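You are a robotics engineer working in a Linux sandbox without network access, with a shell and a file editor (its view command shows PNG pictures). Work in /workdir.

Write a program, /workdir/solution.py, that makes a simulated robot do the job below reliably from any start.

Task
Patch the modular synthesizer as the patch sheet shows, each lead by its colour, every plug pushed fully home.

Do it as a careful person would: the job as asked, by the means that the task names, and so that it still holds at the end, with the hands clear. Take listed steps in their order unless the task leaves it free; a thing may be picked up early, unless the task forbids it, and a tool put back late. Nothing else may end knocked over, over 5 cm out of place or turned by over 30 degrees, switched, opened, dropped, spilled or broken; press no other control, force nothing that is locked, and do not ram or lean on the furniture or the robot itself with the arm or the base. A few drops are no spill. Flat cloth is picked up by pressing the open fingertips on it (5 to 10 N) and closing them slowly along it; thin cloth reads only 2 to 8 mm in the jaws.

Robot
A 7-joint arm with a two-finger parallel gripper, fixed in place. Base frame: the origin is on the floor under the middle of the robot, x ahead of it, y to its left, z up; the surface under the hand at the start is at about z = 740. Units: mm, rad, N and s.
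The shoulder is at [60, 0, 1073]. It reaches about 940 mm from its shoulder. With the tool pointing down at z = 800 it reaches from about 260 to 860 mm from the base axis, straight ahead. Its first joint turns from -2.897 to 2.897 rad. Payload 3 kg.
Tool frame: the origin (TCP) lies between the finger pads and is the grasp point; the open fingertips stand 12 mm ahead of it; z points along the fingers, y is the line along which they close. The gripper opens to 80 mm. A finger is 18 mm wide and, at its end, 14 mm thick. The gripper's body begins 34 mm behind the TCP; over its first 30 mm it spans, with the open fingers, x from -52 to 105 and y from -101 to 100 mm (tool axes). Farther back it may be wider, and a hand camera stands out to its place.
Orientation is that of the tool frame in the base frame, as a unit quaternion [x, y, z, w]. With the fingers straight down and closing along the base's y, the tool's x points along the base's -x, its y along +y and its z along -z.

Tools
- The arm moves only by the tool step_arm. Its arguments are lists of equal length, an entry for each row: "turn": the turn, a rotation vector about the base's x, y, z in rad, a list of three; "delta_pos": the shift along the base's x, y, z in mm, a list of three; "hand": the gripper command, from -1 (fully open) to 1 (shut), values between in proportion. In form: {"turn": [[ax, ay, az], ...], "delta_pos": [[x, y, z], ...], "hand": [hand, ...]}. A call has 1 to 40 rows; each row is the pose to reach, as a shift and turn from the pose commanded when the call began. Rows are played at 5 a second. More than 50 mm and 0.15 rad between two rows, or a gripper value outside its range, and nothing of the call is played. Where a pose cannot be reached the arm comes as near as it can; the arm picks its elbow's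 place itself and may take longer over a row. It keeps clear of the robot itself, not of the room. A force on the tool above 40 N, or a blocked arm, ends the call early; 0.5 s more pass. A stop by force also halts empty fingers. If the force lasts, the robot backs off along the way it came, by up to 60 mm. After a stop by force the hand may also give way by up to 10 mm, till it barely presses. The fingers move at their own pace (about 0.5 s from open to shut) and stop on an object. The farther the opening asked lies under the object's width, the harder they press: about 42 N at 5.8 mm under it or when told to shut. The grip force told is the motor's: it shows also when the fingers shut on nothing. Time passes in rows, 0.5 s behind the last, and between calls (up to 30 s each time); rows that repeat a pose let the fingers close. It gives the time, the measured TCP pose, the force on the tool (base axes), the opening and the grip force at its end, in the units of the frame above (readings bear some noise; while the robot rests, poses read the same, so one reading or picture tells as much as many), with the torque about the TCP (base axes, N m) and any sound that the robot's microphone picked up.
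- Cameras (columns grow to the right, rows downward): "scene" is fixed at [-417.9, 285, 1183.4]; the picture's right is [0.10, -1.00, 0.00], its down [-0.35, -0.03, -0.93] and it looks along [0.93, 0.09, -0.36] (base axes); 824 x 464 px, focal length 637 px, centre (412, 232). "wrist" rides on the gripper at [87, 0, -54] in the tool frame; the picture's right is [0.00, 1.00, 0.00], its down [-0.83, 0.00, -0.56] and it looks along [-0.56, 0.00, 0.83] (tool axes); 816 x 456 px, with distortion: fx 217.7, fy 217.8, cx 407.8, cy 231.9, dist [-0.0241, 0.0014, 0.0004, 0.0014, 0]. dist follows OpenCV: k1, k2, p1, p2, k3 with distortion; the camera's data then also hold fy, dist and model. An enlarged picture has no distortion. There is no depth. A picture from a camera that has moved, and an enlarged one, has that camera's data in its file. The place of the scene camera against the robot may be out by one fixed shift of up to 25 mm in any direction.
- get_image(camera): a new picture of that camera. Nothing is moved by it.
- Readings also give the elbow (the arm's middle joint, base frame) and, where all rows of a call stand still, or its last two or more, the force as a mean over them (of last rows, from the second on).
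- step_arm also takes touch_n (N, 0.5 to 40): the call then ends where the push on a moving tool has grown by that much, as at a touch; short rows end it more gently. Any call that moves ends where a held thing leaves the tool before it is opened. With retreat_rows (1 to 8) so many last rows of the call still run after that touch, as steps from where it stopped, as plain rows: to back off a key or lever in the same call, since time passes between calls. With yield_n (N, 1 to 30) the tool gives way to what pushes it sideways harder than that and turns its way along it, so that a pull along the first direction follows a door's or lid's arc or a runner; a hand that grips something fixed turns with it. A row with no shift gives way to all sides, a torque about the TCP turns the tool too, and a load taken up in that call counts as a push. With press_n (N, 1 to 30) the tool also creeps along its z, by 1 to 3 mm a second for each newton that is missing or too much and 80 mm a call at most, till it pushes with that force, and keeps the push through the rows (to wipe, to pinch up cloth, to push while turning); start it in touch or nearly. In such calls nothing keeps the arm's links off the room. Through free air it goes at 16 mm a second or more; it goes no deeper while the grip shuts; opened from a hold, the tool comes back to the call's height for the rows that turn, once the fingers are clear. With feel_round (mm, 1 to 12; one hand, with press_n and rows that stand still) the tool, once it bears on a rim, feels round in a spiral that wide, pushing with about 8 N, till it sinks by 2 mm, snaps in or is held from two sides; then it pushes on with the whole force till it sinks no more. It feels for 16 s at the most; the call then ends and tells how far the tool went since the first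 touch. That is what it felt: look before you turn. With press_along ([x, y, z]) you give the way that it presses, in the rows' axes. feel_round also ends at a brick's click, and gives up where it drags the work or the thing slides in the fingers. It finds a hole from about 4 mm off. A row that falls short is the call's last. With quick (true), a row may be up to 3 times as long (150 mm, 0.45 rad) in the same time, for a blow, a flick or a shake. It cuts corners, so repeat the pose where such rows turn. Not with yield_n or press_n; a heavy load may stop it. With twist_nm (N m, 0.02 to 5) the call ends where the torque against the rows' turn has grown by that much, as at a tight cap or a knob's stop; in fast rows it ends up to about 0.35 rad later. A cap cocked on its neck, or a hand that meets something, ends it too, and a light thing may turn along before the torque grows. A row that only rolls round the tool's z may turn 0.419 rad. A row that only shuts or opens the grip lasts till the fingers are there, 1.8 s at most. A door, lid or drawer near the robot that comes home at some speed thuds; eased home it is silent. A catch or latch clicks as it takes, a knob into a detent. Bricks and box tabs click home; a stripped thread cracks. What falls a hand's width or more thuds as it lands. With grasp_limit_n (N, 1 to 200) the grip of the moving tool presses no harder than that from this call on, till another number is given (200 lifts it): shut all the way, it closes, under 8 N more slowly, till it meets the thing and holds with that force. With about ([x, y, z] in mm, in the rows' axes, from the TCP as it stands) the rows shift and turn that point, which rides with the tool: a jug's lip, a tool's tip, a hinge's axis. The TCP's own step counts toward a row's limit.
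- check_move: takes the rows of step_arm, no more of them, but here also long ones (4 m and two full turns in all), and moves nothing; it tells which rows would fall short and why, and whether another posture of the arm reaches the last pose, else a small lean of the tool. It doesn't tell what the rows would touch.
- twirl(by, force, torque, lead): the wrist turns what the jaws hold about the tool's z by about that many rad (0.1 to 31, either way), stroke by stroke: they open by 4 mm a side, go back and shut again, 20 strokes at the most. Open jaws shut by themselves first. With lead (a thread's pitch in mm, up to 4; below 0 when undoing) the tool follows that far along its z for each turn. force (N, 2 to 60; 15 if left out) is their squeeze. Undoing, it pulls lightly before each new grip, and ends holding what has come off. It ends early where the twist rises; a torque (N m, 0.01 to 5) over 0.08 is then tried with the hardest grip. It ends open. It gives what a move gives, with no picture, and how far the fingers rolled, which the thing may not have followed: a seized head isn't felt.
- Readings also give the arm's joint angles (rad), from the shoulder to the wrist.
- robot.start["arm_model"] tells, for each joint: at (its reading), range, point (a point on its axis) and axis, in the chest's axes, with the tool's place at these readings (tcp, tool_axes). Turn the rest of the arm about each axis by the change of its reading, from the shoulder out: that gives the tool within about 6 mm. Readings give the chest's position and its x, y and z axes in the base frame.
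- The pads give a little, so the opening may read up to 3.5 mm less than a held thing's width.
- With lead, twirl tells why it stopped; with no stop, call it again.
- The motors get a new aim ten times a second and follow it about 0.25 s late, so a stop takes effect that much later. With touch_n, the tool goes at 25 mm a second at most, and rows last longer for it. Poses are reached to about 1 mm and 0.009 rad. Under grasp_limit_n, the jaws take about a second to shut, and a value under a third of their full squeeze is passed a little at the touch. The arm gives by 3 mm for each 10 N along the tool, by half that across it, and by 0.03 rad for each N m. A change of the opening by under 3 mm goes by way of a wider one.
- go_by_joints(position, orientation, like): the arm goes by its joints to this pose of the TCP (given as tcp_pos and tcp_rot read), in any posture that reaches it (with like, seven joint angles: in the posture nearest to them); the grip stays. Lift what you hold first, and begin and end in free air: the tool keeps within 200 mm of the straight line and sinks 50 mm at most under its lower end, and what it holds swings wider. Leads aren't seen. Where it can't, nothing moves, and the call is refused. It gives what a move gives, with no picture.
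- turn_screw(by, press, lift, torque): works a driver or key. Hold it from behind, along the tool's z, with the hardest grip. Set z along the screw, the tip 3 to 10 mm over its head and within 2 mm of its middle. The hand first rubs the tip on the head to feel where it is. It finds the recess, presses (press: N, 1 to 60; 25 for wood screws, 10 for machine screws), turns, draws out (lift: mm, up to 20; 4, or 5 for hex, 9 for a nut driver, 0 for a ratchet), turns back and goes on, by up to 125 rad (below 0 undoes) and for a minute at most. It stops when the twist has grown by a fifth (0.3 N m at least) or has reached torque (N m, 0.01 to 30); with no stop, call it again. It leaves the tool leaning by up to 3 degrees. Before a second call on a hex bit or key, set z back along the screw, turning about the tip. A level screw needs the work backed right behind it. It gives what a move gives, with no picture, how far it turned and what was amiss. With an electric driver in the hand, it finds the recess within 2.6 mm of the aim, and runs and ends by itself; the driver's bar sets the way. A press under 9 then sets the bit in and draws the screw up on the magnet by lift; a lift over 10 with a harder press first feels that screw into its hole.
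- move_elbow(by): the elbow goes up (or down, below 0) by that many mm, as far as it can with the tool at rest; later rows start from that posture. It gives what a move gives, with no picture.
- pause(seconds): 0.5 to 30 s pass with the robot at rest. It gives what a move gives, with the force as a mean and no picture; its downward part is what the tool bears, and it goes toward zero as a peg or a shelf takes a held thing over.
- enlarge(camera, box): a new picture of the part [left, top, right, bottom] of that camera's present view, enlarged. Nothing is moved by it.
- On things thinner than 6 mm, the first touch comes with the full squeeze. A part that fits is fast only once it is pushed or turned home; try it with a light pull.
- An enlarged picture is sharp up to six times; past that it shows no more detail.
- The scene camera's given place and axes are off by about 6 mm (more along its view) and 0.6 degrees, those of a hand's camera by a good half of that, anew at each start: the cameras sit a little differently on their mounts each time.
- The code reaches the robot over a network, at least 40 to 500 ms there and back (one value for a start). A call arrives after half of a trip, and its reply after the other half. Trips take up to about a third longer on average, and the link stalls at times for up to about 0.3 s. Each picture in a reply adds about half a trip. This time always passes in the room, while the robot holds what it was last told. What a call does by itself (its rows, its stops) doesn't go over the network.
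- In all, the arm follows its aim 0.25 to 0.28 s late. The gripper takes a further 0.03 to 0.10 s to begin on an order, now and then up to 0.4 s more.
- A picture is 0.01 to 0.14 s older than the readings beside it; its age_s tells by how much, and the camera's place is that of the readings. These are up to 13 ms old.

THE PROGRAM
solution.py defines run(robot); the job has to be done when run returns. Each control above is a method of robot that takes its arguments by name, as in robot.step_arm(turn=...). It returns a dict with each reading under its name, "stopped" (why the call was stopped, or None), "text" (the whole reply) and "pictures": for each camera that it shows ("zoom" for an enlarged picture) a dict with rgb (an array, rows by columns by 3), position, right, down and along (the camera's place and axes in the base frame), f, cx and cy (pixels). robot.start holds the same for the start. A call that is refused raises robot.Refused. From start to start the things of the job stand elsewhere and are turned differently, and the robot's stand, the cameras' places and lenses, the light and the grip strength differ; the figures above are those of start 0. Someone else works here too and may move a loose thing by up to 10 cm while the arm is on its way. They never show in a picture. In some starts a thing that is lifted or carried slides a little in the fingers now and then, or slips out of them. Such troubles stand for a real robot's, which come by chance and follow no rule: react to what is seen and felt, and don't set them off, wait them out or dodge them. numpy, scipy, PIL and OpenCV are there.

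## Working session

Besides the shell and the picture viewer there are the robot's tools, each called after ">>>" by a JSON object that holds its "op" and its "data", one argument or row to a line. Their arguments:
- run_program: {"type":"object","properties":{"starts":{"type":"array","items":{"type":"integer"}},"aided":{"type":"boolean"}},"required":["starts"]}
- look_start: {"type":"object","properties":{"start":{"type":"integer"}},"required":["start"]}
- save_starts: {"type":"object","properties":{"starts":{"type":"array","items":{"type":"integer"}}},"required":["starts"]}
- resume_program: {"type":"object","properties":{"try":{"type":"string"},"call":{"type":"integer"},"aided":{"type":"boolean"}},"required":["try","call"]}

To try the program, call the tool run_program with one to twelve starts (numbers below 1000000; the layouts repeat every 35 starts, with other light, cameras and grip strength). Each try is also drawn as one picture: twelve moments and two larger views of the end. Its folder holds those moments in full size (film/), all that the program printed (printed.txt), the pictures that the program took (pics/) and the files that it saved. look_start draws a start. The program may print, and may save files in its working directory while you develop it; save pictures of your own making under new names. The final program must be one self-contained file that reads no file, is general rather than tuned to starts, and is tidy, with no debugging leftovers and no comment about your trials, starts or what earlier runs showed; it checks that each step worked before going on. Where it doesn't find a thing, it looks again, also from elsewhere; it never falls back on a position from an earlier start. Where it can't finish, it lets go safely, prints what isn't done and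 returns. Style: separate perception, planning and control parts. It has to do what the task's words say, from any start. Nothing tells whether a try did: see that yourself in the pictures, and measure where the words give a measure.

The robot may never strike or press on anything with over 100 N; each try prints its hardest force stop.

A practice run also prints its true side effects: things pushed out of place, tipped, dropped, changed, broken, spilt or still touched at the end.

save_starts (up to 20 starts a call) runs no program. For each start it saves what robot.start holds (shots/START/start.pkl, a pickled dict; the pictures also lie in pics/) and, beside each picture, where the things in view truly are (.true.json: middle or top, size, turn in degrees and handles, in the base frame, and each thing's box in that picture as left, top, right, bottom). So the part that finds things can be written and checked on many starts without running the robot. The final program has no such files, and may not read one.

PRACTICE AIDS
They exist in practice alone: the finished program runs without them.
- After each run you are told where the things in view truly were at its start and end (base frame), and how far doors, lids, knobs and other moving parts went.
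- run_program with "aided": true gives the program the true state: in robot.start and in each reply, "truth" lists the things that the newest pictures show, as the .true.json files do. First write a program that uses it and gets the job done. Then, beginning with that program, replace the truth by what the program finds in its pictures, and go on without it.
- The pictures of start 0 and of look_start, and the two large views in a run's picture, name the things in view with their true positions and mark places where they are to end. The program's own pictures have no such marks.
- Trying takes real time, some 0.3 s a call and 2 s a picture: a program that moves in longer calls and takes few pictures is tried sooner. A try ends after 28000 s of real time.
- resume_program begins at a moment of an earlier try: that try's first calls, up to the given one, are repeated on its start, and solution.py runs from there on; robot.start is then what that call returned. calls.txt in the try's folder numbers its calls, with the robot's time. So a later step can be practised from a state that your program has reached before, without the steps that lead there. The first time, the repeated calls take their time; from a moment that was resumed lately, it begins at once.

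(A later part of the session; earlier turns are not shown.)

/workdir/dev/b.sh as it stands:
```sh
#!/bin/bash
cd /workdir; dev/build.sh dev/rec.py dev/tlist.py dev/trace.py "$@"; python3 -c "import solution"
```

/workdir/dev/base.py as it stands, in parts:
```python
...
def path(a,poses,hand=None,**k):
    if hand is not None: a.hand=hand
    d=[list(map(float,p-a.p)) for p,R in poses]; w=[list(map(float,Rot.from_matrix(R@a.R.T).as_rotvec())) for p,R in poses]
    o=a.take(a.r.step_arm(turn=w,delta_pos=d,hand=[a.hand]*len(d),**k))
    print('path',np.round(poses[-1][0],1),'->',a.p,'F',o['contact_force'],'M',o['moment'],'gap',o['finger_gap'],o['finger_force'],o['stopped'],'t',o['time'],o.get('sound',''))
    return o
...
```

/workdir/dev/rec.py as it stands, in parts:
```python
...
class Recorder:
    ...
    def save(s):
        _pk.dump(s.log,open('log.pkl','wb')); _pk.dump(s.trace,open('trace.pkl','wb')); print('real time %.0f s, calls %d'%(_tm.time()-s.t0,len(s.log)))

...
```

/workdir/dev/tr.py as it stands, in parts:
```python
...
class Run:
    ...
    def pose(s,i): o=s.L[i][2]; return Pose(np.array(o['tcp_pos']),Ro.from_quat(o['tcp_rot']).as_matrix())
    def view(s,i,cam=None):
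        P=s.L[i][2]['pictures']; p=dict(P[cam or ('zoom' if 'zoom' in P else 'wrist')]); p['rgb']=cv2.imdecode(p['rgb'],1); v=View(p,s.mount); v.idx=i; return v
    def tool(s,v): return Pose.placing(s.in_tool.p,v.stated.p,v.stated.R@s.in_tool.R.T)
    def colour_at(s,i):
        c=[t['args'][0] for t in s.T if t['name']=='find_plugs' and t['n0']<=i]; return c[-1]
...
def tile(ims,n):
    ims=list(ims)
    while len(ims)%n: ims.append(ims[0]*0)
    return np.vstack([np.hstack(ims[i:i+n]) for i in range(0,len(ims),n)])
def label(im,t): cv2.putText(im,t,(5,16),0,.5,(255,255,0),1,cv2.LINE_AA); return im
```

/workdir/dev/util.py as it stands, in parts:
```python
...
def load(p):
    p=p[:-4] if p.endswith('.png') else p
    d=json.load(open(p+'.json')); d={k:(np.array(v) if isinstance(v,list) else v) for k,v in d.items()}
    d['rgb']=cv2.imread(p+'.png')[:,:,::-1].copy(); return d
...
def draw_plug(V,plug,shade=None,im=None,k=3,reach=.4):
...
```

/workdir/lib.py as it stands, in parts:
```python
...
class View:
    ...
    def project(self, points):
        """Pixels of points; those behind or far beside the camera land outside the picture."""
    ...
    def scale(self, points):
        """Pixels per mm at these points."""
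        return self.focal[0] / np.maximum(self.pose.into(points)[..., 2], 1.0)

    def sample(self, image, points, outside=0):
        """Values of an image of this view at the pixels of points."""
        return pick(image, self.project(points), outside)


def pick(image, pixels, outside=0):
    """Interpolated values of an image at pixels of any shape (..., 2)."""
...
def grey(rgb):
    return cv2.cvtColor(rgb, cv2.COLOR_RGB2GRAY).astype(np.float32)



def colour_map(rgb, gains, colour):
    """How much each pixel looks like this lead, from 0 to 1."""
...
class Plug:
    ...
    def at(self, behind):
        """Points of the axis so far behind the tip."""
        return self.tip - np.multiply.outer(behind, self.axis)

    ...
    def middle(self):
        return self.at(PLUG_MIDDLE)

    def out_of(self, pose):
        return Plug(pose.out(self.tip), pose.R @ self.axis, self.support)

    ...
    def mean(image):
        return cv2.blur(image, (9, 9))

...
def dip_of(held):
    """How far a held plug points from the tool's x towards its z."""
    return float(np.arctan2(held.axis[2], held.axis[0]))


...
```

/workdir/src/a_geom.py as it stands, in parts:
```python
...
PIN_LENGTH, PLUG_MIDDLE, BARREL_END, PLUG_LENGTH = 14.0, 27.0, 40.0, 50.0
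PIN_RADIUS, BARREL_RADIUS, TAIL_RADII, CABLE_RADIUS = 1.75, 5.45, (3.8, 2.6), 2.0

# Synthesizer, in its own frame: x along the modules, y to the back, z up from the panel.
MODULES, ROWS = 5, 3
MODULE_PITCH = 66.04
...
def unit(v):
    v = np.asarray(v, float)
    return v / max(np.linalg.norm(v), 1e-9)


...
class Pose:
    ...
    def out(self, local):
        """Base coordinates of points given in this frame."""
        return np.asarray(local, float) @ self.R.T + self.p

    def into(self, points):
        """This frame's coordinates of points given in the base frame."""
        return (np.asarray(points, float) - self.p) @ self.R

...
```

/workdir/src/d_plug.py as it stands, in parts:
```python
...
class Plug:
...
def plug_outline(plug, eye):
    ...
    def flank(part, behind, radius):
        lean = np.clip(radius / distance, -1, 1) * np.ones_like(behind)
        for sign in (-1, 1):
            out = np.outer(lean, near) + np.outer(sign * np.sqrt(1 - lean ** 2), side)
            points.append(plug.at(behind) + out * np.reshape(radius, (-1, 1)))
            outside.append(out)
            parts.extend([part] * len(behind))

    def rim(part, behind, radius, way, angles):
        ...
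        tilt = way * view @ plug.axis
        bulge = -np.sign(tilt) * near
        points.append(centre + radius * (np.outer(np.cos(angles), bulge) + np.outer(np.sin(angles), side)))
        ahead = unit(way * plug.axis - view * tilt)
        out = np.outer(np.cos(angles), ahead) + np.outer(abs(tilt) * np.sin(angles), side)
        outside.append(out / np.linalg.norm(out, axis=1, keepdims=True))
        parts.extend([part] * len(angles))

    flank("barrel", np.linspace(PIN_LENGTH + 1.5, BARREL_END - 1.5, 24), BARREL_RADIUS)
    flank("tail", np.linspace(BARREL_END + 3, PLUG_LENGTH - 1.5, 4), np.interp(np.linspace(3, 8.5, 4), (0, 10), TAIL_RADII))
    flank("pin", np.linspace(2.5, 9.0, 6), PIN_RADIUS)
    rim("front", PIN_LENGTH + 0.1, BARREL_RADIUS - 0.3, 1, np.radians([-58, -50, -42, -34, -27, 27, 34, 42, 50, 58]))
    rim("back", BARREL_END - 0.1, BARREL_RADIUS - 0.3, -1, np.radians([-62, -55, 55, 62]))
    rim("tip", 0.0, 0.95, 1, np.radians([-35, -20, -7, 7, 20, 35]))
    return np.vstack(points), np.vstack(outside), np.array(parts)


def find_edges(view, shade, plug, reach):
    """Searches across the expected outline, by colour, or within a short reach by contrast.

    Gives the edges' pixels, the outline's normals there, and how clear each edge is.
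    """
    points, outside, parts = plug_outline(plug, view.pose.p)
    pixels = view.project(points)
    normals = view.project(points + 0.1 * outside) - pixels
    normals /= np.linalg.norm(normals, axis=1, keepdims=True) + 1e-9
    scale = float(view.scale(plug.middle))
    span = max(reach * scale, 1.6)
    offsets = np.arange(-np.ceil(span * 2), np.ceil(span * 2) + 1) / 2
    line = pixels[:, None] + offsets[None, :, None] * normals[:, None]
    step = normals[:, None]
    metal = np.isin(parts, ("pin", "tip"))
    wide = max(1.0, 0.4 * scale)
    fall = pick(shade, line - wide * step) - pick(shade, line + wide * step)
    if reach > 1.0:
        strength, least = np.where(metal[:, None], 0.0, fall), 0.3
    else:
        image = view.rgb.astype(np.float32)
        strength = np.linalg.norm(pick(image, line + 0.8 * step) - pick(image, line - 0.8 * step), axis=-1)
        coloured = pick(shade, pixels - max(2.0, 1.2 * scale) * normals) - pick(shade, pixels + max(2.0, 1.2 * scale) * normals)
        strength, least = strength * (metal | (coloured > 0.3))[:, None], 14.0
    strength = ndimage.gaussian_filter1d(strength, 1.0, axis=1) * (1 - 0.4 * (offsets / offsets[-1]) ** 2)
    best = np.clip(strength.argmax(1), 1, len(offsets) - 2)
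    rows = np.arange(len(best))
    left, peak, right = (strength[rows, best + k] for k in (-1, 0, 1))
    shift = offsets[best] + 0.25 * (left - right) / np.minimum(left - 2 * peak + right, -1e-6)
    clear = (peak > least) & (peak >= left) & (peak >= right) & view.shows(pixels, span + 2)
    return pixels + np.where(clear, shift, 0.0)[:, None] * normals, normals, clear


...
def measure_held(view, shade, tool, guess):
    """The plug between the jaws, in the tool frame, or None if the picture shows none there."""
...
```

```bash
cd /workdir && cat > dev/calls.py <<'EOF'
import sys,pickle; sys.path.insert(0,'/workdir/dev'); sys.path.insert(0,'/workdir')
import numpy as np
from scipy.spatial.transform import Rotation as Ro
run=sys.argv[1]
L=pickle.load(open(f'/workdir/runs/{run}/log.pkl','rb')); T=pickle.load(open(f'/workdir/runs/{run}/trace.pkl','rb'))
P=[t['panel'] for t in T if t['panel']][0]; p0,R0=P[1],P[2]
def f(a,n=1): return '('+','.join(('%.'+str(n)+'f')%x for x in a)+')'
skip=('time','tcp_pos','tcp_rot','contact_force','moment','finger_gap','finger_force','joint angles','elbow','chest position','chest axes',"joints allow a turn about the tool's z of",'mean force')
short={'grasp_limit_n':'lim','touch_n':'touch'}
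for rng in sys.argv[2:]:
  a,b=map(int,rng.split('-'))
  for i in range(a,min(b+1,len(L))):
    n,k,o,dt=L[i]
    if 'tcp_pos' not in o: print(i,n); continue
    Rw=Ro.from_quat(o['tcp_rot']).as_matrix(); R=R0.T@Rw
    opts=' '.join(f"{short.get(x,x)}={np.round(v,1)}" for x,v in k.items() if x not in('turn','delta_pos','hand','camera','box'))
    extra=[l[:34].replace('the force on the','') for l in o['text'].split('\n') if l.split(':')[0] not in skip]
    s=f"{i} t{o['time']:.0f}"
    if n=='step_arm': s+=f" r{len(k['hand'])} d{f(np.array(k['delta_pos'][-1])@R0,0)} h{k['hand'][-1]:.2f}"
    else: s+=' '+n
    s+=f" {opts} -> {f((np.array(o['tcp_pos'])-p0)@R0)} y{np.degrees(np.arctan2(R[1,0],R[0,0])):.0f} z{f(np.degrees(R[:2,2]),0)} F{f(np.array(o['contact_force'])@R0,0)} g{o['finger_gap']}/{o['finger_force']:.0f} {' '.join(extra)}"
    s+=' '+' '.join(f"|{t['name'][0]}{f((np.array(t['centre'])-o['tcp_pos'])@Rw)}t{t['tilt']} z{t['centre'][2]:.0f}" for t in o.get('truth',[]) if 'plug' in t['name'] and np.linalg.norm(np.array(t['centre'])-o['tcp_pos'])<32)
    print(s)
  print()
EOF
python3 dev/calls.py 012_start0 30-48 68-76 139-156 173-181 240-251
```

```text
30 t44 r1 d(0,0,0) h1.00 lim=20.0 -> (-283.2,-164.6,-40.0) y-80 z(-0,-0) F(0,-0,-0) g9.7/20  |b(16.5,0.1,6.6)t90 z746
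31 t45 r3 d(0,0,25) h1.00  -> (-282.3,-165.3,-15.1) y-80 z(-0,0) F(0,1,-0) g9.7/20  |b(16.5,0.2,6.5)t90 z771
32 t49 r16 d(65,120,119) h1.00  -> (-218.1,-45.1,103.7) y-0 z(0,-0) F(0,1,-1) g9.7/19  |b(16.5,0.3,6.3)t90 z890
33 enlarge
34 t51 r5 d(-6,1,-93) h1.00  -> (-223.1,-43.2,10.9) y0 z(-17,-0) F(1,0,-0) g9.7/20  |b(15.7,-0.0,7.0)t73 z792
35 t52 r1 d(0,0,0) h1.00 lim=6.0 -> (-223.3,-43.4,10.8) y0 z(-17,-0) F(0,-0,-1) g9.7/20  |b(15.8,-0.2,6.9)t73 z792
36 t57 r19 d(40,-0,26) h1.00 touch=10.0 -> (-184.8,-42.3,36.3) y0 z(-0,-0) F(-1,0,-1) g10.0/20  |b(2.8,0.2,19.9)t3 z809
37 t58 r2 d(-8,0,0) h1.00 lim=200.0 -> (-192.5,-42.8,36.1) y0 z(-0,-0) F(-1,-1,-0) g9.9/40  |b(3.5,0.2,19.7)t3 z809
38 t60 r9 d(43,57,18) h1.00  -> (-150.5,13.5,55.9) y-0 z(-5,-0) F(1,0,1) g9.9/40  |b(3.1,-0.2,20.3)t2 z828
39 enlarge
40 t62 r1 d(1,-2,-3) h1.00  -> (-149.0,11.6,52.8) y-0 z(-3,0) F(1,0,1) g9.9/40  |b(3.0,-0.1,19.3)t1 z826
41 t64 r7 d(0,0,-19) h1.00 touch=7.0 -> (-148.6,12.2,44.3) y-0 z(-3,0) F(1,-0,2) g9.9/40 stopped in row 6:  |b(3.3,-0.2,19.8)t1 z817
42 t65 r2 d(0,0,10) h1.00  -> (-147.8,11.1,53.4) y-0 z(-3,0) F(-1,0,-1) g9.9/40  |b(4.0,0.0,19.8)t1 z826
43 enlarge
44 t66 r1 d(2,-0,-2) h1.00  -> (-146.2,11.5,52.0) y0 z(-8,-0) F(-1,0,0) g9.9/41  |b(3.3,-0.4,19.3)t4 z825
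45 t69 r7 d(0,0,-19) h1.00 touch=7.0 -> (-147.1,11.5,37.0) y-0 z(-8,-0) F(-1,-0,1) g9.9/40 stopped in row 7:  |b(2.9,-0.3,20.4)t5 z809
46 t71 r9 d(0,0,-17) h1.00 touch=18.8 -> (-147.7,11.5,30.7) y0 z(-8,0) F(-3,1,0) g9.9/40 heard: snap stopped in row 9:  |b(3.5,-0.2,20.0)t4 z803
47 t72 r2 d(0,0,0) h1.00  -> (-147.7,11.4,30.7) y0 z(-8,0) F(-2,1,1) g9.9/40  |b(3.5,-0.2,20.0)t4 z803
48 t73 r1 d(0,0,0) h0.50  -> (-146.2,11.1,30.3) y0 z(-8,0) F(0,-1,-0) g19.7/0  |b(0.5,-0.5,20.0)t1 z803

68 t111 r19 d(39,-0,26) h1.00 touch=10.0 -> (-184.2,-44.7,36.4) y-0 z(-0,-0) F(-1,1,0) g10.1/21  |b(2.5,0.7,20.0)t4 z809
69 t112 r2 d(-8,0,0) h1.00 lim=200.0 -> (-191.7,-44.4,36.7) y-0 z(-0,-0) F(-1,-1,0) g9.9/40  |b(2.8,0.0,20.3)t4 z809
70 t115 r11 d(109,57,18) h1.00  -> (-82.0,11.5,55.9) y-0 z(-5,-0) F(1,-0,0) g9.9/40  |b(2.8,-0.1,19.3)t1 z829
71 enlarge
72 t116 r1 d(4,-2,-4) h1.00  -> (-78.5,9.1,52.1) y-0 z(-10,-0) F(-1,-1,0) g9.9/40  |b(2.6,0.3,19.5)t6 z825
73 t118 r7 d(0,0,-19) h1.00 touch=7.0 -> (-79.1,10.8,36.6) y-0 z(-10,0) F(-1,0,0) g9.9/40 stopped in row 7:  |b(2.4,0.1,20.1)t5 z809
74 t121 r9 d(0,0,-18) h1.00 touch=19.6 -> (-80.2,11.2,30.3) y-0 z(-10,0) F(-3,1,1) g9.9/40 heard: snap stopped in row 9:  |b(2.6,-0.3,19.7)t4 z803
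75 t122 r2 d(0,0,0) h1.00  -> (-80.2,11.1,30.3) y-0 z(-10,0) F(-3,3,-0) g9.9/40  |b(2.7,-0.4,19.7)t4 z803
76 t124 r1 d(0,0,0) h0.50  -> (-80.3,11.1,30.3) y-0 z(-10,0) F(-0,-0,0) g19.8/0  |b(1.4,-0.3,20.0)t1 z803

139 t241 r3 d(0,0,25) h1.00  -> (256.3,-2.4,-12.0) y-81 z(-9,-2) F(0,1,0) g10.0/23  |o(13.9,-0.3,10.8)t90 z770
140 t246 r19 d(-37,23,116) h1.00  -> (220.3,21.3,104.1) y-180 z(-1,0) F(-0,0,-0) g10.0/24  |o(14.0,-0.3,10.9)t91 z886
141 enlarge
142 t248 r5 d(3,-1,-90) h1.00  -> (223.1,18.2,13.0) y-180 z(18,0) F(-0,0,0) g10.0/24  |o(14.4,-0.3,10.6)t71 z791
143 t249 r1 d(0,0,0) h1.00 lim=6.0 -> (223.1,18.2,13.2) y-180 z(18,0) F(0,0,-1) g10.0/23  |o(14.5,-0.3,10.8)t72 z791
144 t253 r19 d(-33,0,20) h1.00 touch=10.0 -> (190.1,20.2,34.1) y-180 z(-1,-0) F(2,0,1) g10.0/24  |o(2.7,0.1,22.7)t11 z804
145 t254 r2 d(8,-0,0) h1.00 lim=200.0 -> (197.3,19.7,32.6) y-180 z(-1,-0) F(1,-0,-0) g9.5/42  |o(2.8,-0.3,22.2)t11 z803
146 t260 r22 d(-84,-2,19) h1.00  -> (113.4,19.0,53.4) y-60 z(-2,4) F(-0,-0,-0) g9.5/42  |o(3.7,0.1,21.8)t10 z824
147 enlarge
148 t261 r1 d(3,-7,2) h1.00  -> (117.4,11.2,55.9) y-60 z(-4,8) F(-1,1,-0) g9.5/42  |o(4.3,0.2,22.1)t6 z826
149 t263 r7 d(0,0,-19) h1.00 touch=7.0 -> (117.0,11.7,46.5) y-60 z(-4,8) F(-1,-1,1) g9.5/42 stopped in row 6:  |o(3.9,0.6,21.8)t7 z817
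150 t264 r2 d(0,0,10) h1.00  -> (117.3,10.3,55.6) y-60 z(-4,8) F(1,-0,0) g9.5/42  |o(4.4,-0.6,21.8)t7 z826
151 enlarge
152 t266 r1 d(-2,3,-1) h1.00  -> (116.8,13.4,53.7) y-60 z(-1,1) F(0,-0,0) g9.5/42  |o(3.8,0.8,22.2)t14 z824
153 t268 r7 d(0,0,-19) h1.00 touch=7.0 -> (114.8,14.8,45.6) y-60 z(-1,1) F(0,-0,-1) g9.5/42 stopped in row 6:  |o(5.1,0.1,22.1)t16 z816
154 t281 r3 d(0,0,0) h1.00 press_n=12.0 feel_round=4.0 press_along=[ 0  0 -1] -> (112.1,18.5,14.3) y-61 z(2,-5) F(1,1,-0) g9.5/42 the tool went since the first touc stopped in row 3: it sank and bear |o(12.6,-0.0,10.1)t90 z798
155 t283 r4 d(0,0,8) h1.00 touch=20.0 -> (111.5,18.9,21.8) y-61 z(2,-5) F(-0,-1,-0) g9.5/42  |o(12.2,-0.0,10.5)t90 z805
156 t284 r2 d(0,0,0) h1.00  -> (111.5,19.1,21.8) y-61 z(2,-5) F(-0,1,-1) g9.5/42  |o(12.3,0.0,10.6)t90 z805

173 t315 r19 d(-39,0,25) h1.00 touch=10.0 -> (184.5,-58.4,38.3) y-180 z(-0,-0) F(0,1,-0) g9.9/18  |o(0.8,-0.2,20.9)t7 z810
174 t317 r2 d(8,-0,0) h1.00 lim=200.0 -> (192.5,-58.3,37.9) y-180 z(-0,-0) F(-0,0,-1) g9.6/42  |o(0.4,0.3,20.5)t7 z810
175 t320 r12 d(-209,14,18) h1.00  -> (-16.5,-43.9,54.8) y180 z(5,-0) F(0,-1,0) g9.6/41  |o(0.5,-0.1,20.4)t2 z827
176 enlarge
177 t322 r2 d(-8,0,-3) h1.00  -> (-23.8,-43.2,52.9) y180 z(14,-0) F(-0,-1,-1) g9.6/41  |o(0.7,0.4,20.9)t7 z825
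178 t324 r7 d(0,0,-19) h1.00 touch=7.0 -> (-24.1,-44.6,38.7) y180 z(14,-0) F(-0,0,-4) g9.6/41 stopped in row 7:  |o(0.4,0.4,20.8)t8 z811
179 t326 r9 d(0,0,-18) h1.00 touch=20.0 -> (-25.5,-43.6,36.9) y180 z(14,-0) F(-1,-2,1) g9.6/41 stopped in row 7:  |o(-0.1,0.1,21.2)t10 z809
180 t328 r2 d(0,0,0) h1.00  -> (-25.3,-43.7,37.0) y180 z(13,-0) F(1,1,1) g9.6/41  |o(-0.0,0.1,21.2)t9 z809
181 t329 r1 d(0,0,0) h0.50  -> (-25.4,-43.7,37.0) y180 z(13,-0) F(-1,-0,-1) g19.6/0  |o(-4.6,-0.9,21.3)t3 z810

240 t449 r19 d(-41,-0,26) h1.00 touch=10.0 -> (184.7,-59.0,37.6) y-180 z(-0,-0) F(1,0,-1) g10.0/20  |p(2.5,0.3,20.2)t2 z810
241 t450 r2 d(8,0,0) h1.00 lim=200.0 -> (192.5,-58.3,36.7) y-180 z(-0,-0) F(-1,0,-0) g9.9/40  |p(3.1,0.2,20.3)t2 z809
242 t453 r11 d(-143,14,18) h1.00  -> (51.6,-45.4,56.7) y-180 z(5,-0) F(0,1,0) g9.9/40  |p(2.5,-0.0,20.2)t3 z829
243 enlarge
244 t454 r1 d(-4,1,-2) h1.00  -> (47.0,-44.7,53.8) y-179 z(5,-0) F(1,-1,0) g9.9/40  |p(3.0,-0.4,20.2)t4 z826
245 t456 r7 d(0,0,-19) h1.00 touch=7.0 -> (47.2,-44.5,43.5) y-179 z(6,-0) F(0,-0,1) g9.9/40 stopped in row 7:  |p(2.7,0.1,19.9)t5 z816
246 t458 r2 d(0,0,10) h1.00  -> (45.8,-44.6,53.5) y-179 z(5,-1) F(-0,0,2) g9.9/40  |p(2.6,0.2,19.9)t5 z826
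247 enlarge
248 t459 r1 d(0,-0,-1) h1.00  -> (45.3,-45.4,52.0) y-179 z(7,0) F(0,-0,-0) g9.9/40  |p(2.7,-0.6,20.4)t7 z824
249 t461 r7 d(0,0,-19) h1.00 touch=7.0 -> (46.7,-44.7,37.7) y-179 z(7,0) F(0,1,-4) g9.9/40 stopped in row 7:  |p(2.7,0.2,20.1)t7 z810
250 t464 r9 d(0,0,-18) h1.00 touch=20.0 -> (46.4,-43.9,36.5) y-179 z(7,-0) F(1,-0,-1) g10.0/41 stopped in row 8:  |p(2.4,-0.5,20.0)t8 z809
251 t465 r1 d(0,0,0) h0.50  -> (45.6,-44.8,36.4) y-179 z(7,0) F(-0,-1,1) g20.0/0  |p(-1.9,-0.2,20.4)t2 z809
```

```bash
cd /workdir && cat >> dev/tr.py <<'EOF'
def true_held(r,i,colour):
    """truth of the held plug in the tool frame around call i (centre, dip from tilt)"""
    idx=[j for j in range(i-1,i+2) if j<len(r.L) and 'tcp_pos' in r.L[j][2]]
    j=idx[0]; pose=r.pose(j)
    c=[t for t in r.L[j][2]['truth'] if t['name']==colour+' patch plug']
    t=min(c,key=lambda t:np.linalg.norm(t['centre']-pose.p))
    cen=pose.into(t['centre'])
    dips=np.radians(np.arange(-60,150,.25)); ax=np.c_[np.cos(dips),0*dips,np.sin(dips)]
    tilt=np.degrees(np.arccos(-(ax@pose.R.T)[:,2]))
    e=np.abs(tilt-t['tilt']); cand=[k for k in range(1,len(e)-1) if e[k]<=e[k-1] and e[k]<e[k+1] and e[k]<3]
    return cen,[float(np.degrees(dips[k])) for k in cand]
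EOF
cat > dev/t_h3.py <<'EOF'
from tr import *
ims=[]
for name in sys.argv[1:]:
  r=Run(name)
  for t in r.T:
    if t['name']=='measure_held' and t['res'] and dip_of(t['res'])>1:
        i=t['args'][0][1]; v=r.view(i); tool=r.tool(v); c=r.colour_at(i)
        cen,dips=true_held(r,i,c); e=t['res']
        print(name,i,c,'est',f(e.at(25)),'%.0f'%np.degrees(dip_of(e)),'true',f(cen),dips)
        p=v.project(e.out_of(tool).at(40)); s=float(v.scale(e.out_of(tool).middle)); k=14/s
        M=np.array([[k,0,130-k*p[0]],[0,k,200-k*p[1]]]); im=cv2.warpAffine(v.rgb,M,(260,440),flags=cv2.INTER_CUBIC)
        ims.append(label((255*(im/255)**.55).astype(np.uint8),f"{i}"))
save('/workdir/v/x.png',tile(ims,7))
EOF
python3 dev/t_h3.py 012_start0 012_start8
```

```text
012_start0 39 blue est (1.3,1.2,21.7) 87 true (3.1,-0.2,20.3) [83.0, 87.0]
012_start0 43 blue est (1.1,1.2,21.0) 82 true (4.0,0.0,19.8) [86.25, 88.25]
012_start0 71 blue est (0.5,1.1,20.1) 80 true (2.8,-0.1,19.3) [84.0, 86.0]
012_start0 147 orange est (2.2,1.1,23.5) 81 true (3.7,0.1,21.8) [75.75, 95.75]
012_start0 151 orange est (3.0,1.3,23.7) 88 true (4.4,-0.6,21.8) [74.25, 88.25]
012_start0 176 orange est (-3.3,1.0,23.5) 76 true (0.5,-0.1,20.4) [83.25, 87.25]
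012_start0 200 purple est (0.5,1.0,20.5) 84 true (2.2,-0.3,19.9) [84.25, 86.25]
012_start0 204 purple est (1.6,1.0,19.6) 87 true (2.4,-0.4,19.9) [83.75, 85.75]
012_start0 243 purple est (-0.3,1.0,22.4) 84 true (2.5,-0.0,20.2) [82.5, 88.25]
012_start0 247 purple est (0.0,1.0,21.1) 83 true (2.6,0.2,19.9) [79.75, 89.75]
012_start8 39 blue est (-0.8,-0.7,12.5) 79 true (-1.1,0.2,11.9) [78.0, 92.0]
012_start8 62 blue est (-1.5,-0.6,19.4) 85 true (-0.4,0.1,18.4) [84.0, 86.0]
012_start8 66 blue est (-1.6,-0.6,20.6) 87 true (0.4,0.0,18.7) [84.0, 86.0]
012_start8 157 green est (0.8,-0.5,16.5) 90 true (2.5,0.4,14.8) [80.5, 90.5]
012_start8 161 green est (1.3,-0.6,16.0) 90 true (2.2,0.4,15.7) [89.75, 91.5]
```

View /workdir/v/x.png

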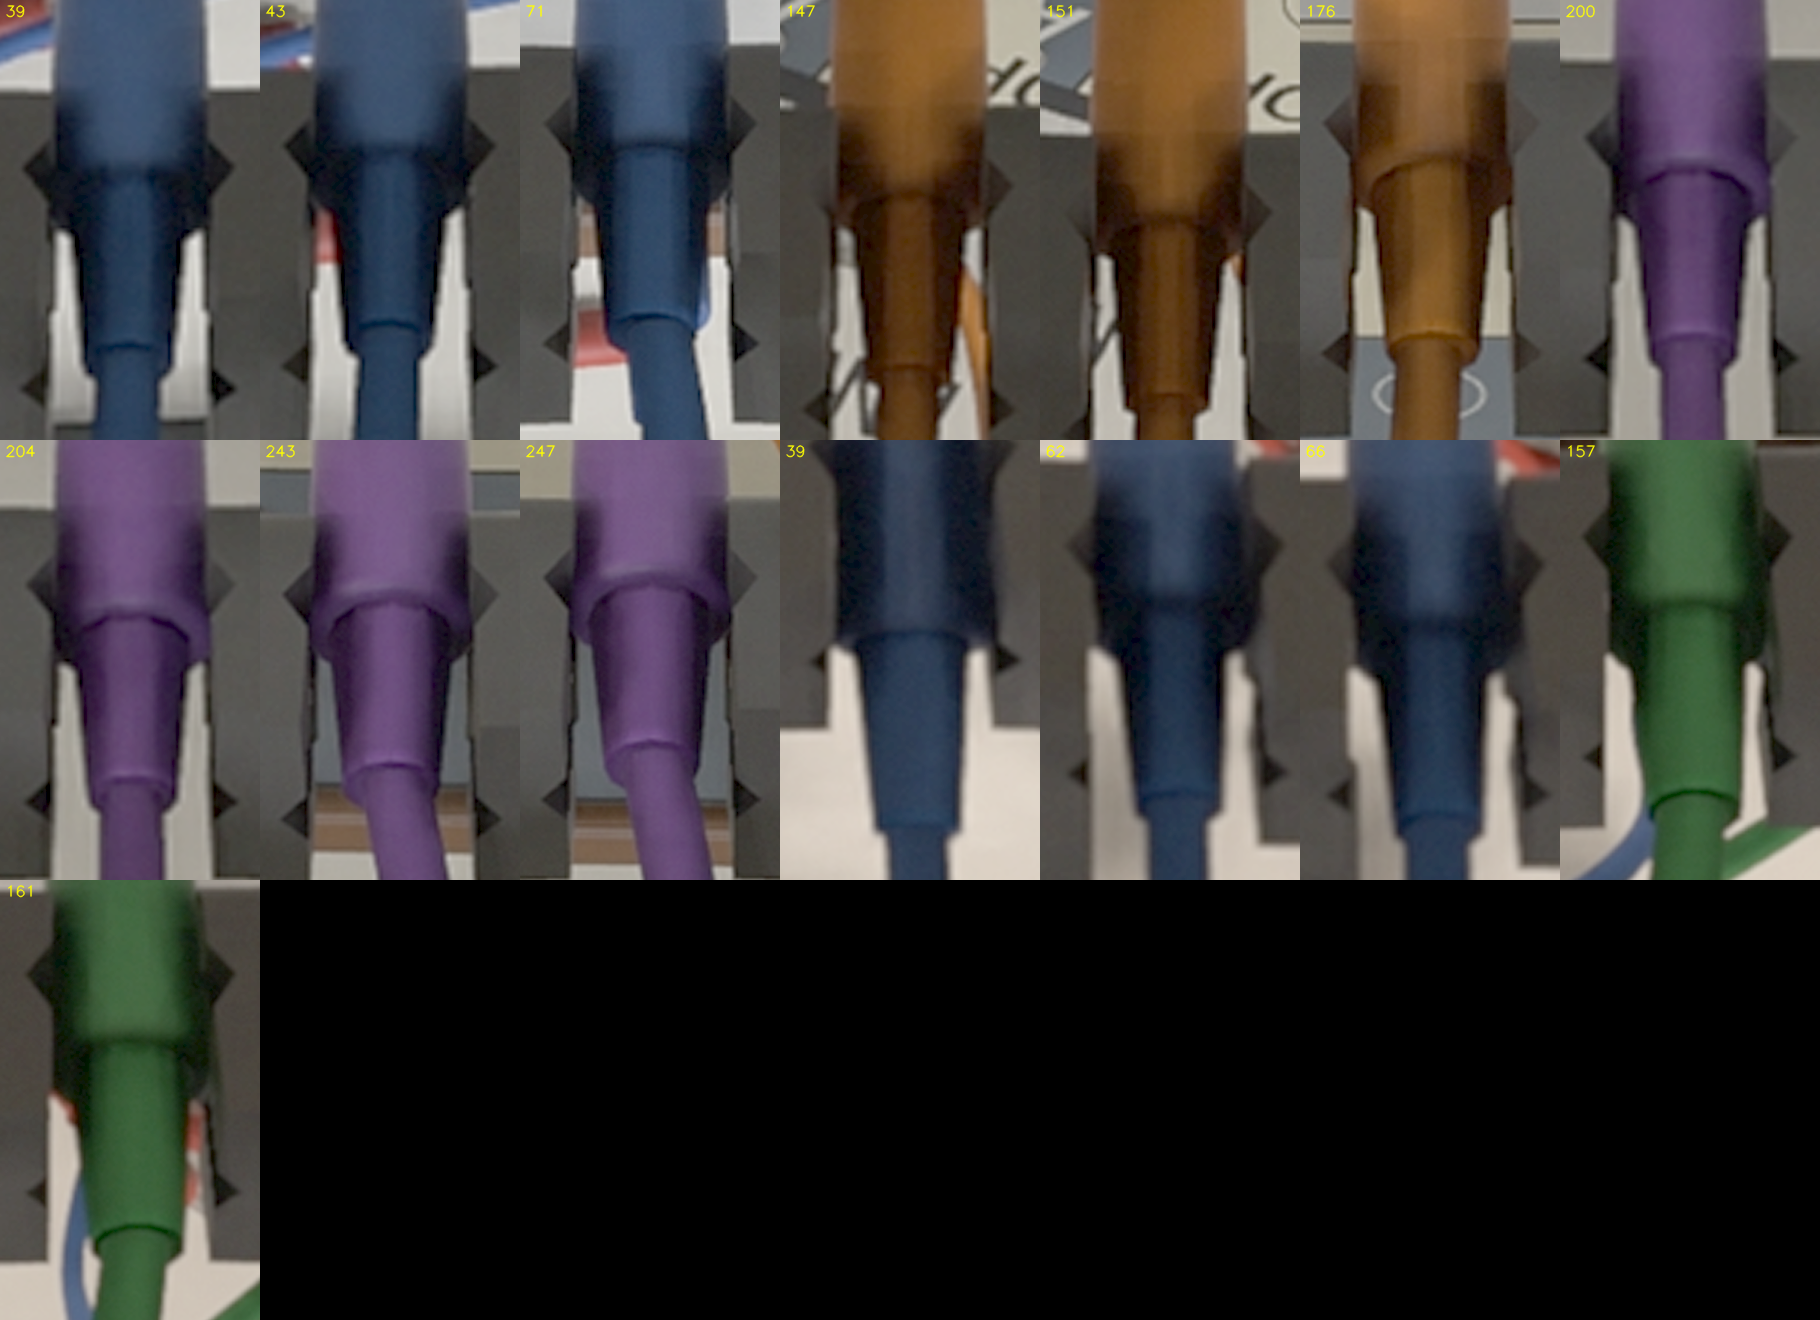

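```bash
cd /workdir && cat >> dev/tr.py <<'EOF'
def plot(series,xs,W=900,H=110,marks=()):
    im=np.full((H,W,3),255,np.uint8)
    X=lambda x:(np.asarray(x)-xs[0])/(xs[-1]-xs[0])*(W-1)
    for m in range(int(np.ceil(xs[0])),int(xs[-1])+1):
        cv2.line(im,(int(X(m)),0),(int(X(m)),H if m%5==0 else 5),(200,200,200) if m not in marks else (0,200,0),1)
    for m in marks: cv2.line(im,(int(X(m)),0),(int(X(m)),H),(0,200,0),1)
    for y,c in zip(series,[(0,0,0),(255,0,0),(0,0,255)]):
        y=np.asarray(y); y=(y-y.min())/(np.ptp(y)+1e-9)
        cv2.polylines(im,[np.c_[X(xs),(1-y)*(H-6)+3].astype(np.int32)],False,c,1,cv2.LINE_AA)
    return im
def steady_truth(r,i,colour):
    """averages the in-hand truth over the calls around i in which the plug is held hard"""
    def ok(j): return 0<=j<len(r.L) and ('tcp_pos' not in r.L[j][2] or (r.L[j][2]['finger_force']>30 and 'press_n' not in r.L[j][1] and r.L[j][1].get('touch_n',0)<12))
    a=b=i
    while ok(a-1): a-=1
    while ok(b+1): b+=1
    cs=[];dips=np.radians(np.arange(40,130,.25)); ax=np.c_[np.cos(dips),0*dips,np.sin(dips)]; err=0
    for j in range(a,b+1):
        if 'tcp_pos' not in r.L[j][2]: continue
        pose=r.pose(j); t=min([t for t in r.L[j][2]['truth'] if t['name']==colour+' patch plug'],key=lambda t:np.linalg.norm(t['centre']-pose.p))
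        cs.append(pose.into(t['centre'])); err=err+np.minimum((np.degrees(np.arccos(-(ax@pose.R.T)[:,2]))-t['tilt'])**2,4)
    err=err+0.002*np.abs(np.degrees(dips)-85); d=dips[np.argmin(err)]; a=np.array([np.cos(d),0,np.sin(d)])
    return Plug(np.mean(cs,0)+25*a,a)
EOF
cat > dev/t_h4.py <<'EOF'
from tr import *
ims=[]
for name in sys.argv[1:]:
  r=Run(name)
  for t in r.T:
    if t['name']=='measure_held' and t['res'] and dip_of(t['res'])>1:
        i=t['args'][0][1]; v=r.view(i); tool=r.tool(v); c=r.colour_at(i)
        T=steady_truth(r,i,c); e=t['res']; T.tip[1]=e.middle[1]
        print(name,i,c,'est',f(e.at(25)),'%.0f'%np.degrees(dip_of(e)),'true',f(T.at(25)),'%.1f'%np.degrees(dip_of(T)))
        s=np.arange(-5,55,.1); P=T.at(s)[:,None]+np.array([[0,y,0] for y in (-.7,0,.7)])
        g=v.sample(np.log(grey(v.rgb)+8),tool.out(P)).mean(1); sh=v.sample(colour_map(v.rgb,r.gains,c),tool.out(P)).mean(1)
        ims.append(label(plot([g,sh],s),f"{i}"))
save('/workdir/v/x.png',tile(ims,2))
EOF
python3 dev/t_h4.py 012_start0 012_start8
```

```text
012_start0 39 blue est (1.3,1.2,21.7) 87 true (3.3,1.2,19.8) 86.8
012_start0 43 blue est (1.1,1.2,21.0) 82 true (3.3,1.2,19.8) 86.8
012_start0 71 blue est (0.5,1.1,20.1) 80 true (2.6,1.1,19.8) 85.8
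012_start0 147 orange est (2.2,1.1,23.5) 81 true (4.0,1.1,22.0) 74.8
012_start0 151 orange est (3.0,1.3,23.7) 88 true (4.0,1.3,22.0) 74.8
012_start0 176 orange est (-3.3,1.0,23.5) 76 true (0.5,1.0,20.7) 83.5
012_start0 200 purple est (0.5,1.0,20.5) 84 true (2.2,1.0,19.8) 85.8
012_start0 204 purple est (1.6,1.0,19.6) 87 true (2.2,1.0,19.8) 85.8
012_start0 243 purple est (-0.3,1.0,22.4) 84 true (2.8,1.0,20.2) 89.2
012_start0 247 purple est (0.0,1.0,21.1) 83 true (2.8,1.0,20.2) 89.2
012_start8 39 blue est (-0.8,-0.7,12.5) 79 true (nan,-0.7,nan) 85.0
012_start8 62 blue est (-1.5,-0.6,19.4) 85 true (nan,-0.6,nan) 85.0
012_start8 66 blue est (-1.6,-0.6,20.6) 87 true (nan,-0.6,nan) 85.0
012_start8 157 green est (0.8,-0.5,16.5) 90 true (nan,-0.5,nan) 85.0
012_start8 161 green est (1.3,-0.6,16.0) 90 true (nan,-0.6,nan) 85.0
numpy/_core/fromnumeric.py:3860: RuntimeWarning: Mean of empty slice.
  return _methods._mean(a, axis=axis, dtype=dtype,
numpy/_core/_methods.py:144: RuntimeWarning: invalid value encountered in scalar divide
  ret = ret.dtype.type(ret / rcount)
```

```bash
cd /workdir && python3 dev/calls.py 012_start8 28-47 && sed -i "s/r.L\[j\]\[2\]\['finger_force'\]>30/r.L[j][2]['finger_force']>0.8*max(o.get('finger_force',0) for _,_,o,_ in r.L)/" dev/tr.py && python3 dev/t_h4.py 012_start0 012_start8 | tail -5
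```

```text
28 t44 r2 d(-0,0,-12) h-0.20  -> (-333.3,70.2,-19.1) y-36 z(-10,3) F(0,1,0) g48.3/0  |b(8.3,1.1,27.1)t90 z745
29 t46 r8 d(0,0,-21) h-0.20 touch=2.5 -> (-332.6,70.1,-36.4) y-36 z(-10,3) F(0,-1,3) g48.2/0 stopped in row 8:  |b(4.7,2.3,10.2)t90 z745
30 t48 r1 d(0,0,0) h1.00 lim=20.0 -> (-332.6,70.0,-36.5) y-36 z(-10,3) F(1,-0,0) g9.6/17  |b(6.0,-0.4,8.7)t90 z746
31 t50 r3 d(0,0,25) h1.00  -> (-333.0,70.3,-11.6) y-36 z(-10,3) F(-2,1,0) g9.6/17  |b(6.4,-0.4,8.5)t90 z771
32 t53 r11 d(113,-51,116) h1.00  -> (-218.0,19.6,104.5) y-0 z(-0,0) F(-1,-0,0) g9.5/17  |b(6.1,0.4,8.6)t100 z888
33 enlarge
34 t56 r6 d(7,-1,-93) h1.00  -> (-212.2,18.9,11.6) y0 z(-27,-0) F(-1,-1,-0) g9.5/17  |b(6.6,-0.2,8.6)t72 z793
35 t57 r1 d(0,0,0) h1.00 lim=6.0 -> (-212.2,18.9,11.6) y0 z(-27,-0) F(0,0,-1) g10.2/6  |b(6.6,-0.2,8.6)t72 z793
36 t62 r19 d(27,0,17) h1.00 touch=10.0 -> (-185.3,19.9,29.1) y-0 z(0,-0) F(-2,-0,0) g10.8/8  |b(-0.4,-0.5,12.2)t12 z809
37 t63 r2 d(-8,-0,0) h1.00 lim=200.0 -> (-193.3,19.4,28.1) y-0 z(0,0) F(-0,0,-0) g10.3/28  |b(-0.9,0.2,12.2)t12 z808
38 t66 r13 d(42,-7,18) h1.00  -> (-151.1,11.4,45.7) y-45 z(-4,3) F(-0,-1,1) g10.3/27  |b(-1.1,0.2,11.9)t7 z826
39 enlarge
40 t68 r1 d(4,-3,-3) h1.00  -> (-147.1,8.9,43.0) y-44 z(-7,7) F(-0,-2,-0) g10.3/28  |b(-0.5,0.4,12.4)t2 z823
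41 t70 r7 d(0,0,-19) h1.00 touch=7.0 -> (-146.1,9.4,36.2) y-44 z(-7,8) F(-1,-1,3) g10.3/28 stopped in row 6:  |b(-0.7,0.5,12.6)t2 z816
42 t71 r2 d(0,0,10) h1.00  -> (-146.9,10.2,45.2) y-44 z(-7,7) F(1,1,-0) g10.3/28  |b(-0.6,0.4,12.6)t2 z825
43 enlarge
44 t73 r1 d(0,0,0) h0.50  -> (-146.9,10.2,45.2) y-44 z(-7,7) F(0,1,0) g20.0/0  
45 t76 r10 d(-95,103,77) h0.45  -> (-242.6,112.3,120.6) y-80 z(-0,0) F(0,0,-0) g22.4/0  
46 enlarge
47 t78 r6 d(-99,-17,0) h0.45  -> (-341.6,96.4,121.9) y-80 z(-0,0) F(-1,1,1) g22.4/0  

012_start8 39 blue est (-0.8,-0.7,12.5) 79 true (-0.8,-0.7,12.4) 90.0
012_start8 62 blue est (-1.5,-0.6,19.4) 85 true (0.1,-0.6,18.4) 86.0
012_start8 66 blue est (-1.6,-0.6,20.6) 87 true (0.1,-0.6,18.4) 86.0
012_start8 157 green est (0.8,-0.5,16.5) 90 true (2.4,-0.5,15.2) 90.2
012_start8 161 green est (1.3,-0.6,16.0) 90 true (2.4,-0.6,15.2) 90.2/workdir/dev/tr.py:63: RuntimeWarning: invalid value encountered in arccos
  cs.append(pose.into(t['centre'])); err=err+np.minimum((np.degrees(np.arccos(-(ax@pose.R.T)[:,2]))-t['tilt'])**2,4)
```

View /workdir/v/x.png

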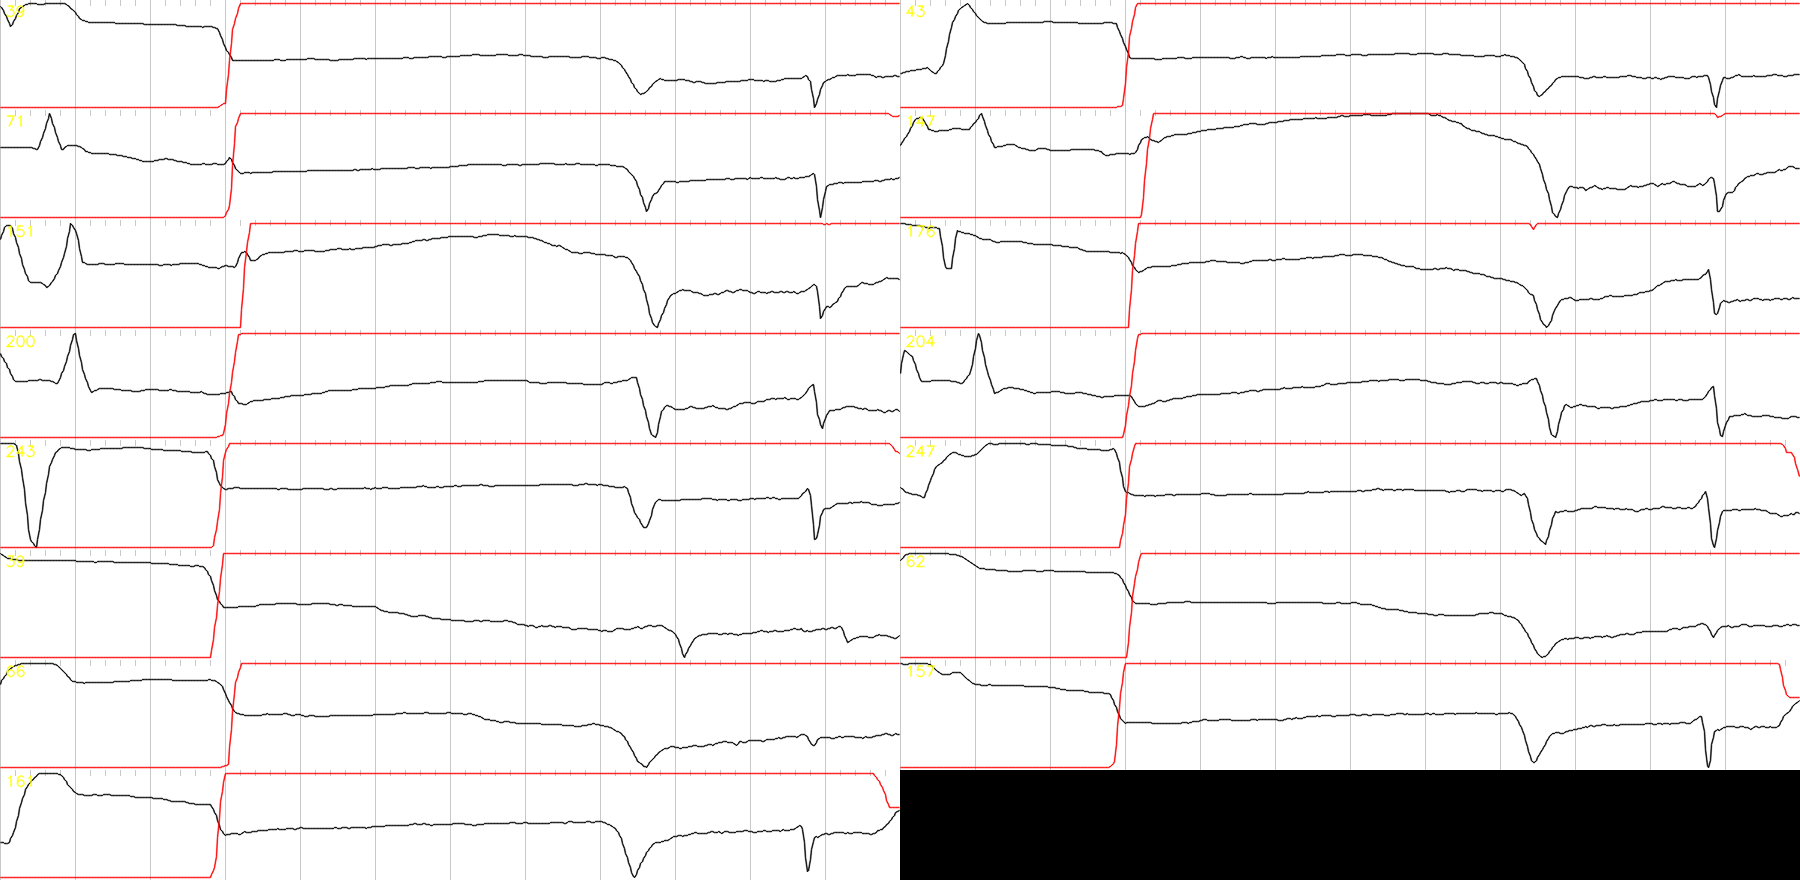

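```bash
cd /workdir && python3 - <<'EOF'
import re
s=open('src/d_plug.py').read()
old=s[s.index("    flank(\"barrel\""):s.index("def find_edges")]
new='''    def crease(behind, radius, angles):
        if unit(plug.at(behind) - eye) @ plug.axis > -0.05:
            seen = "crease"
        else:
            seen = "hidden"
        points.append(plug.at(behind) + radius * (np.outer(np.cos(angles), near) + np.outer(np.sin(angles), side)))
        outside.append(np.outer(np.cos(angles), plug.axis) + np.outer(0.6 * np.sin(angles), side))
        parts.extend([seen] * len(angles))

    flank("barrel", np.linspace(PIN_LENGTH + 1.5, BARREL_END - 1.5, 24), BARREL_RADIUS)
    flank("tail", np.linspace(BARREL_END + 3, PLUG_LENGTH - 1.5, 4), np.interp(np.linspace(3, 8.5, 4), (0, 10), TAIL_RADII))
    flank("pin", np.linspace(2.5, 9.0, 6), PIN_RADIUS)
    rim("front", PIN_LENGTH + 0.1, BARREL_RADIUS - 0.3, 1, np.radians([-58, -50, -42, -34, -27, 27, 34, 42, 50, 58]))
    rim("back", BARREL_END - 0.1, BARREL_RADIUS - 0.3, -1, np.radians([-62, -55, 55, 62]))
    for behind, radius in CREASES:
        crease(behind, radius, np.radians(np.linspace(-28, 28, 7)))
    return np.vstack(points), np.vstack(outside), np.array(parts)


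'''
s=s.replace(old,new)
old=s[s.index("    metal = np.isin"):s.index("    best = np.clip(strength.argmax(1)")]
new='''    metal, creased = parts == "pin", parts == "crease"
    wide = max(1.0, 0.4 * scale)
    fall = pick(shade, line - wide * step) - pick(shade, line + wide * step)
    if reach > 1.0:
        strength = np.where(metal[:, None], 0.0, fall) / 0.3
    else:
        image = view.rgb.astype(np.float32)
        strength = np.linalg.norm(pick(image, line + 0.8 * step) - pick(image, line - 0.8 * step), axis=-1)
        coloured = pick(shade, pixels - max(2.0, 1.2 * scale) * normals) - pick(shade, pixels + max(2.0, 1.2 * scale) * normals)
        strength *= (metal | (coloured > 0.3))[:, None] / 14.0
    if creased.any():
        before, at, after = (np.log(pick(view.rgb, line[creased] + k * 1.5 * wide * step[creased]).max(-1) + 8.0) for k in (-1, 0, 1))
        strength[creased] = (np.minimum(before, after) - at) / 0.05 * (pick(shade, line[creased]) > 0.5)
    strength[parts == "hidden"] = 0
    strength = ndimage.gaussian_filter1d(strength, 1.0, axis=1) * (1 - 0.4 * (offsets / offsets[-1]) ** 2)
'''
s=s.replace(old,new).replace("(peak > least)","(peak > 1)")
open('src/d_plug.py','w').write(s)
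s=open('src/a_geom.py').read()
s=s.replace("\n# Synthesizer, in its own","CREASES = ((40.6, 3.8), (50.5, 2.0))        # the dark joints of barrel, tail and cable\n\n# Synthesizer, in its own")
open('src/a_geom.py','w').write(s)
EOF
dev/b.sh; cat > dev/t_h5.py <<'EOF'
from tr import *
import time
ims=[]
for name in sys.argv[1:]:
  r=Run(name)
  for t in r.T:
    if t['name']=='measure_held' and dip_of(t['args'][3])>1:
        i=t['args'][0][1]; v=r.view(i); tool=r.tool(v); c=r.colour_at(i); sh=colour_map(v.rgb,r.gains,c)
        T=steady_truth(r,i,c); t0=time.time(); e=measure_held(v,sh,tool,t['args'][3])
        if e is None: print(name,i,None); continue
        print(name,i,c,'err mid',f(e.at(25)-T.at(25)),'tip',f(e.tip-T.tip),'dip %.1f true %.1f'%(np.degrees(dip_of(e)),np.degrees(dip_of(T))),'s%.2f t%.1f'%(e.support,time.time()-t0))
        ims.append(label(draw_plug(v,e.out_of(tool),sh,k=2.2),f"{i} {f(e.tip)}"))
save('/workdir/v/x.png',tile(ims[:16],4))
EOF
python3 dev/t_h5.py 012_start0 012_start8 2>&1 | grep -v Warn
```

```text
  cs.append(pose.into(t['centre'])); err=err+np.minimum((np.degrees(np.arccos(-(ax@pose.R.T)[:,2]))-t['tilt'])**2,4)
012_start0 39 blue err mid (-1.6,1.4,1.3) tip (-1.3,1.5,1.3) dip 86.1 true 86.8 s0.78 t0.2
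012_start0 43 blue err mid (0.1,1.3,-0.7) tip (-0.9,1.4,-0.6) dip 89.0 true 86.8 s0.83 t0.2
012_start0 71 blue err mid (-1.5,1.0,0.0) tip (-0.9,1.0,-0.1) dip 84.3 true 85.8 s0.67 t0.2
012_start0 147 orange err mid (-1.4,1.0,4.4) tip (-12.7,0.7,4.9) dip 100.9 true 74.8 s0.74 t0.1
012_start0 151 orange err mid (-1.0,1.1,4.2) tip (-12.3,1.1,4.6) dip 100.9 true 74.8 s0.74 t0.1
012_start0 176 orange err mid (-1.7,0.7,1.1) tip (-1.8,0.7,1.2) dip 83.7 true 83.5 s0.80 t0.2
012_start0 200 purple err mid (-1.0,1.1,0.1) tip (-1.1,1.0,0.1) dip 86.2 true 85.8 s0.86 t0.1
012_start0 204 purple err mid (-0.9,1.0,0.1) tip (-1.1,1.0,0.1) dip 86.2 true 85.8 s0.85 t0.1
012_start0 243 purple err mid (-1.3,1.0,0.6) tip (-1.4,1.0,0.6) dip 89.5 true 89.2 s0.89 t0.1
012_start0 247 purple err mid (-1.5,1.0,0.5) tip (-2.1,0.9,0.5) dip 90.6 true 89.2 s0.90 t0.1
012_start8 39 blue err mid (-0.1,-1.1,0.1) tip (4.5,-1.1,-0.3) dip 79.3 true 90.0 s0.60 t0.2
012_start8 43 blue err mid (-9.3,-1.0,8.1) tip (11.8,-0.9,-3.6) dip 32.3 true 90.0 s0.38 t0.2
012_start8 62 blue err mid (-1.4,-0.5,1.2) tip (-2.6,-0.5,1.2) dip 88.7 true 86.0 s0.65 t0.1
012_start8 66 blue err mid (-1.4,-0.5,2.6) tip (-4.6,-0.4,2.6) dip 93.2 true 86.0 s0.57 t0.1
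012_start8 157 green err mid (0.9,-0.7,-0.6) tip (-0.7,-0.6,-0.7) dip 93.9 true 90.2 s0.78 t0.2
012_start8 161 green err mid (0.9,-0.7,-0.7) tip (-0.7,-0.5,-0.7) dip 94.0 true 90.2 s0.76 t0.2
```

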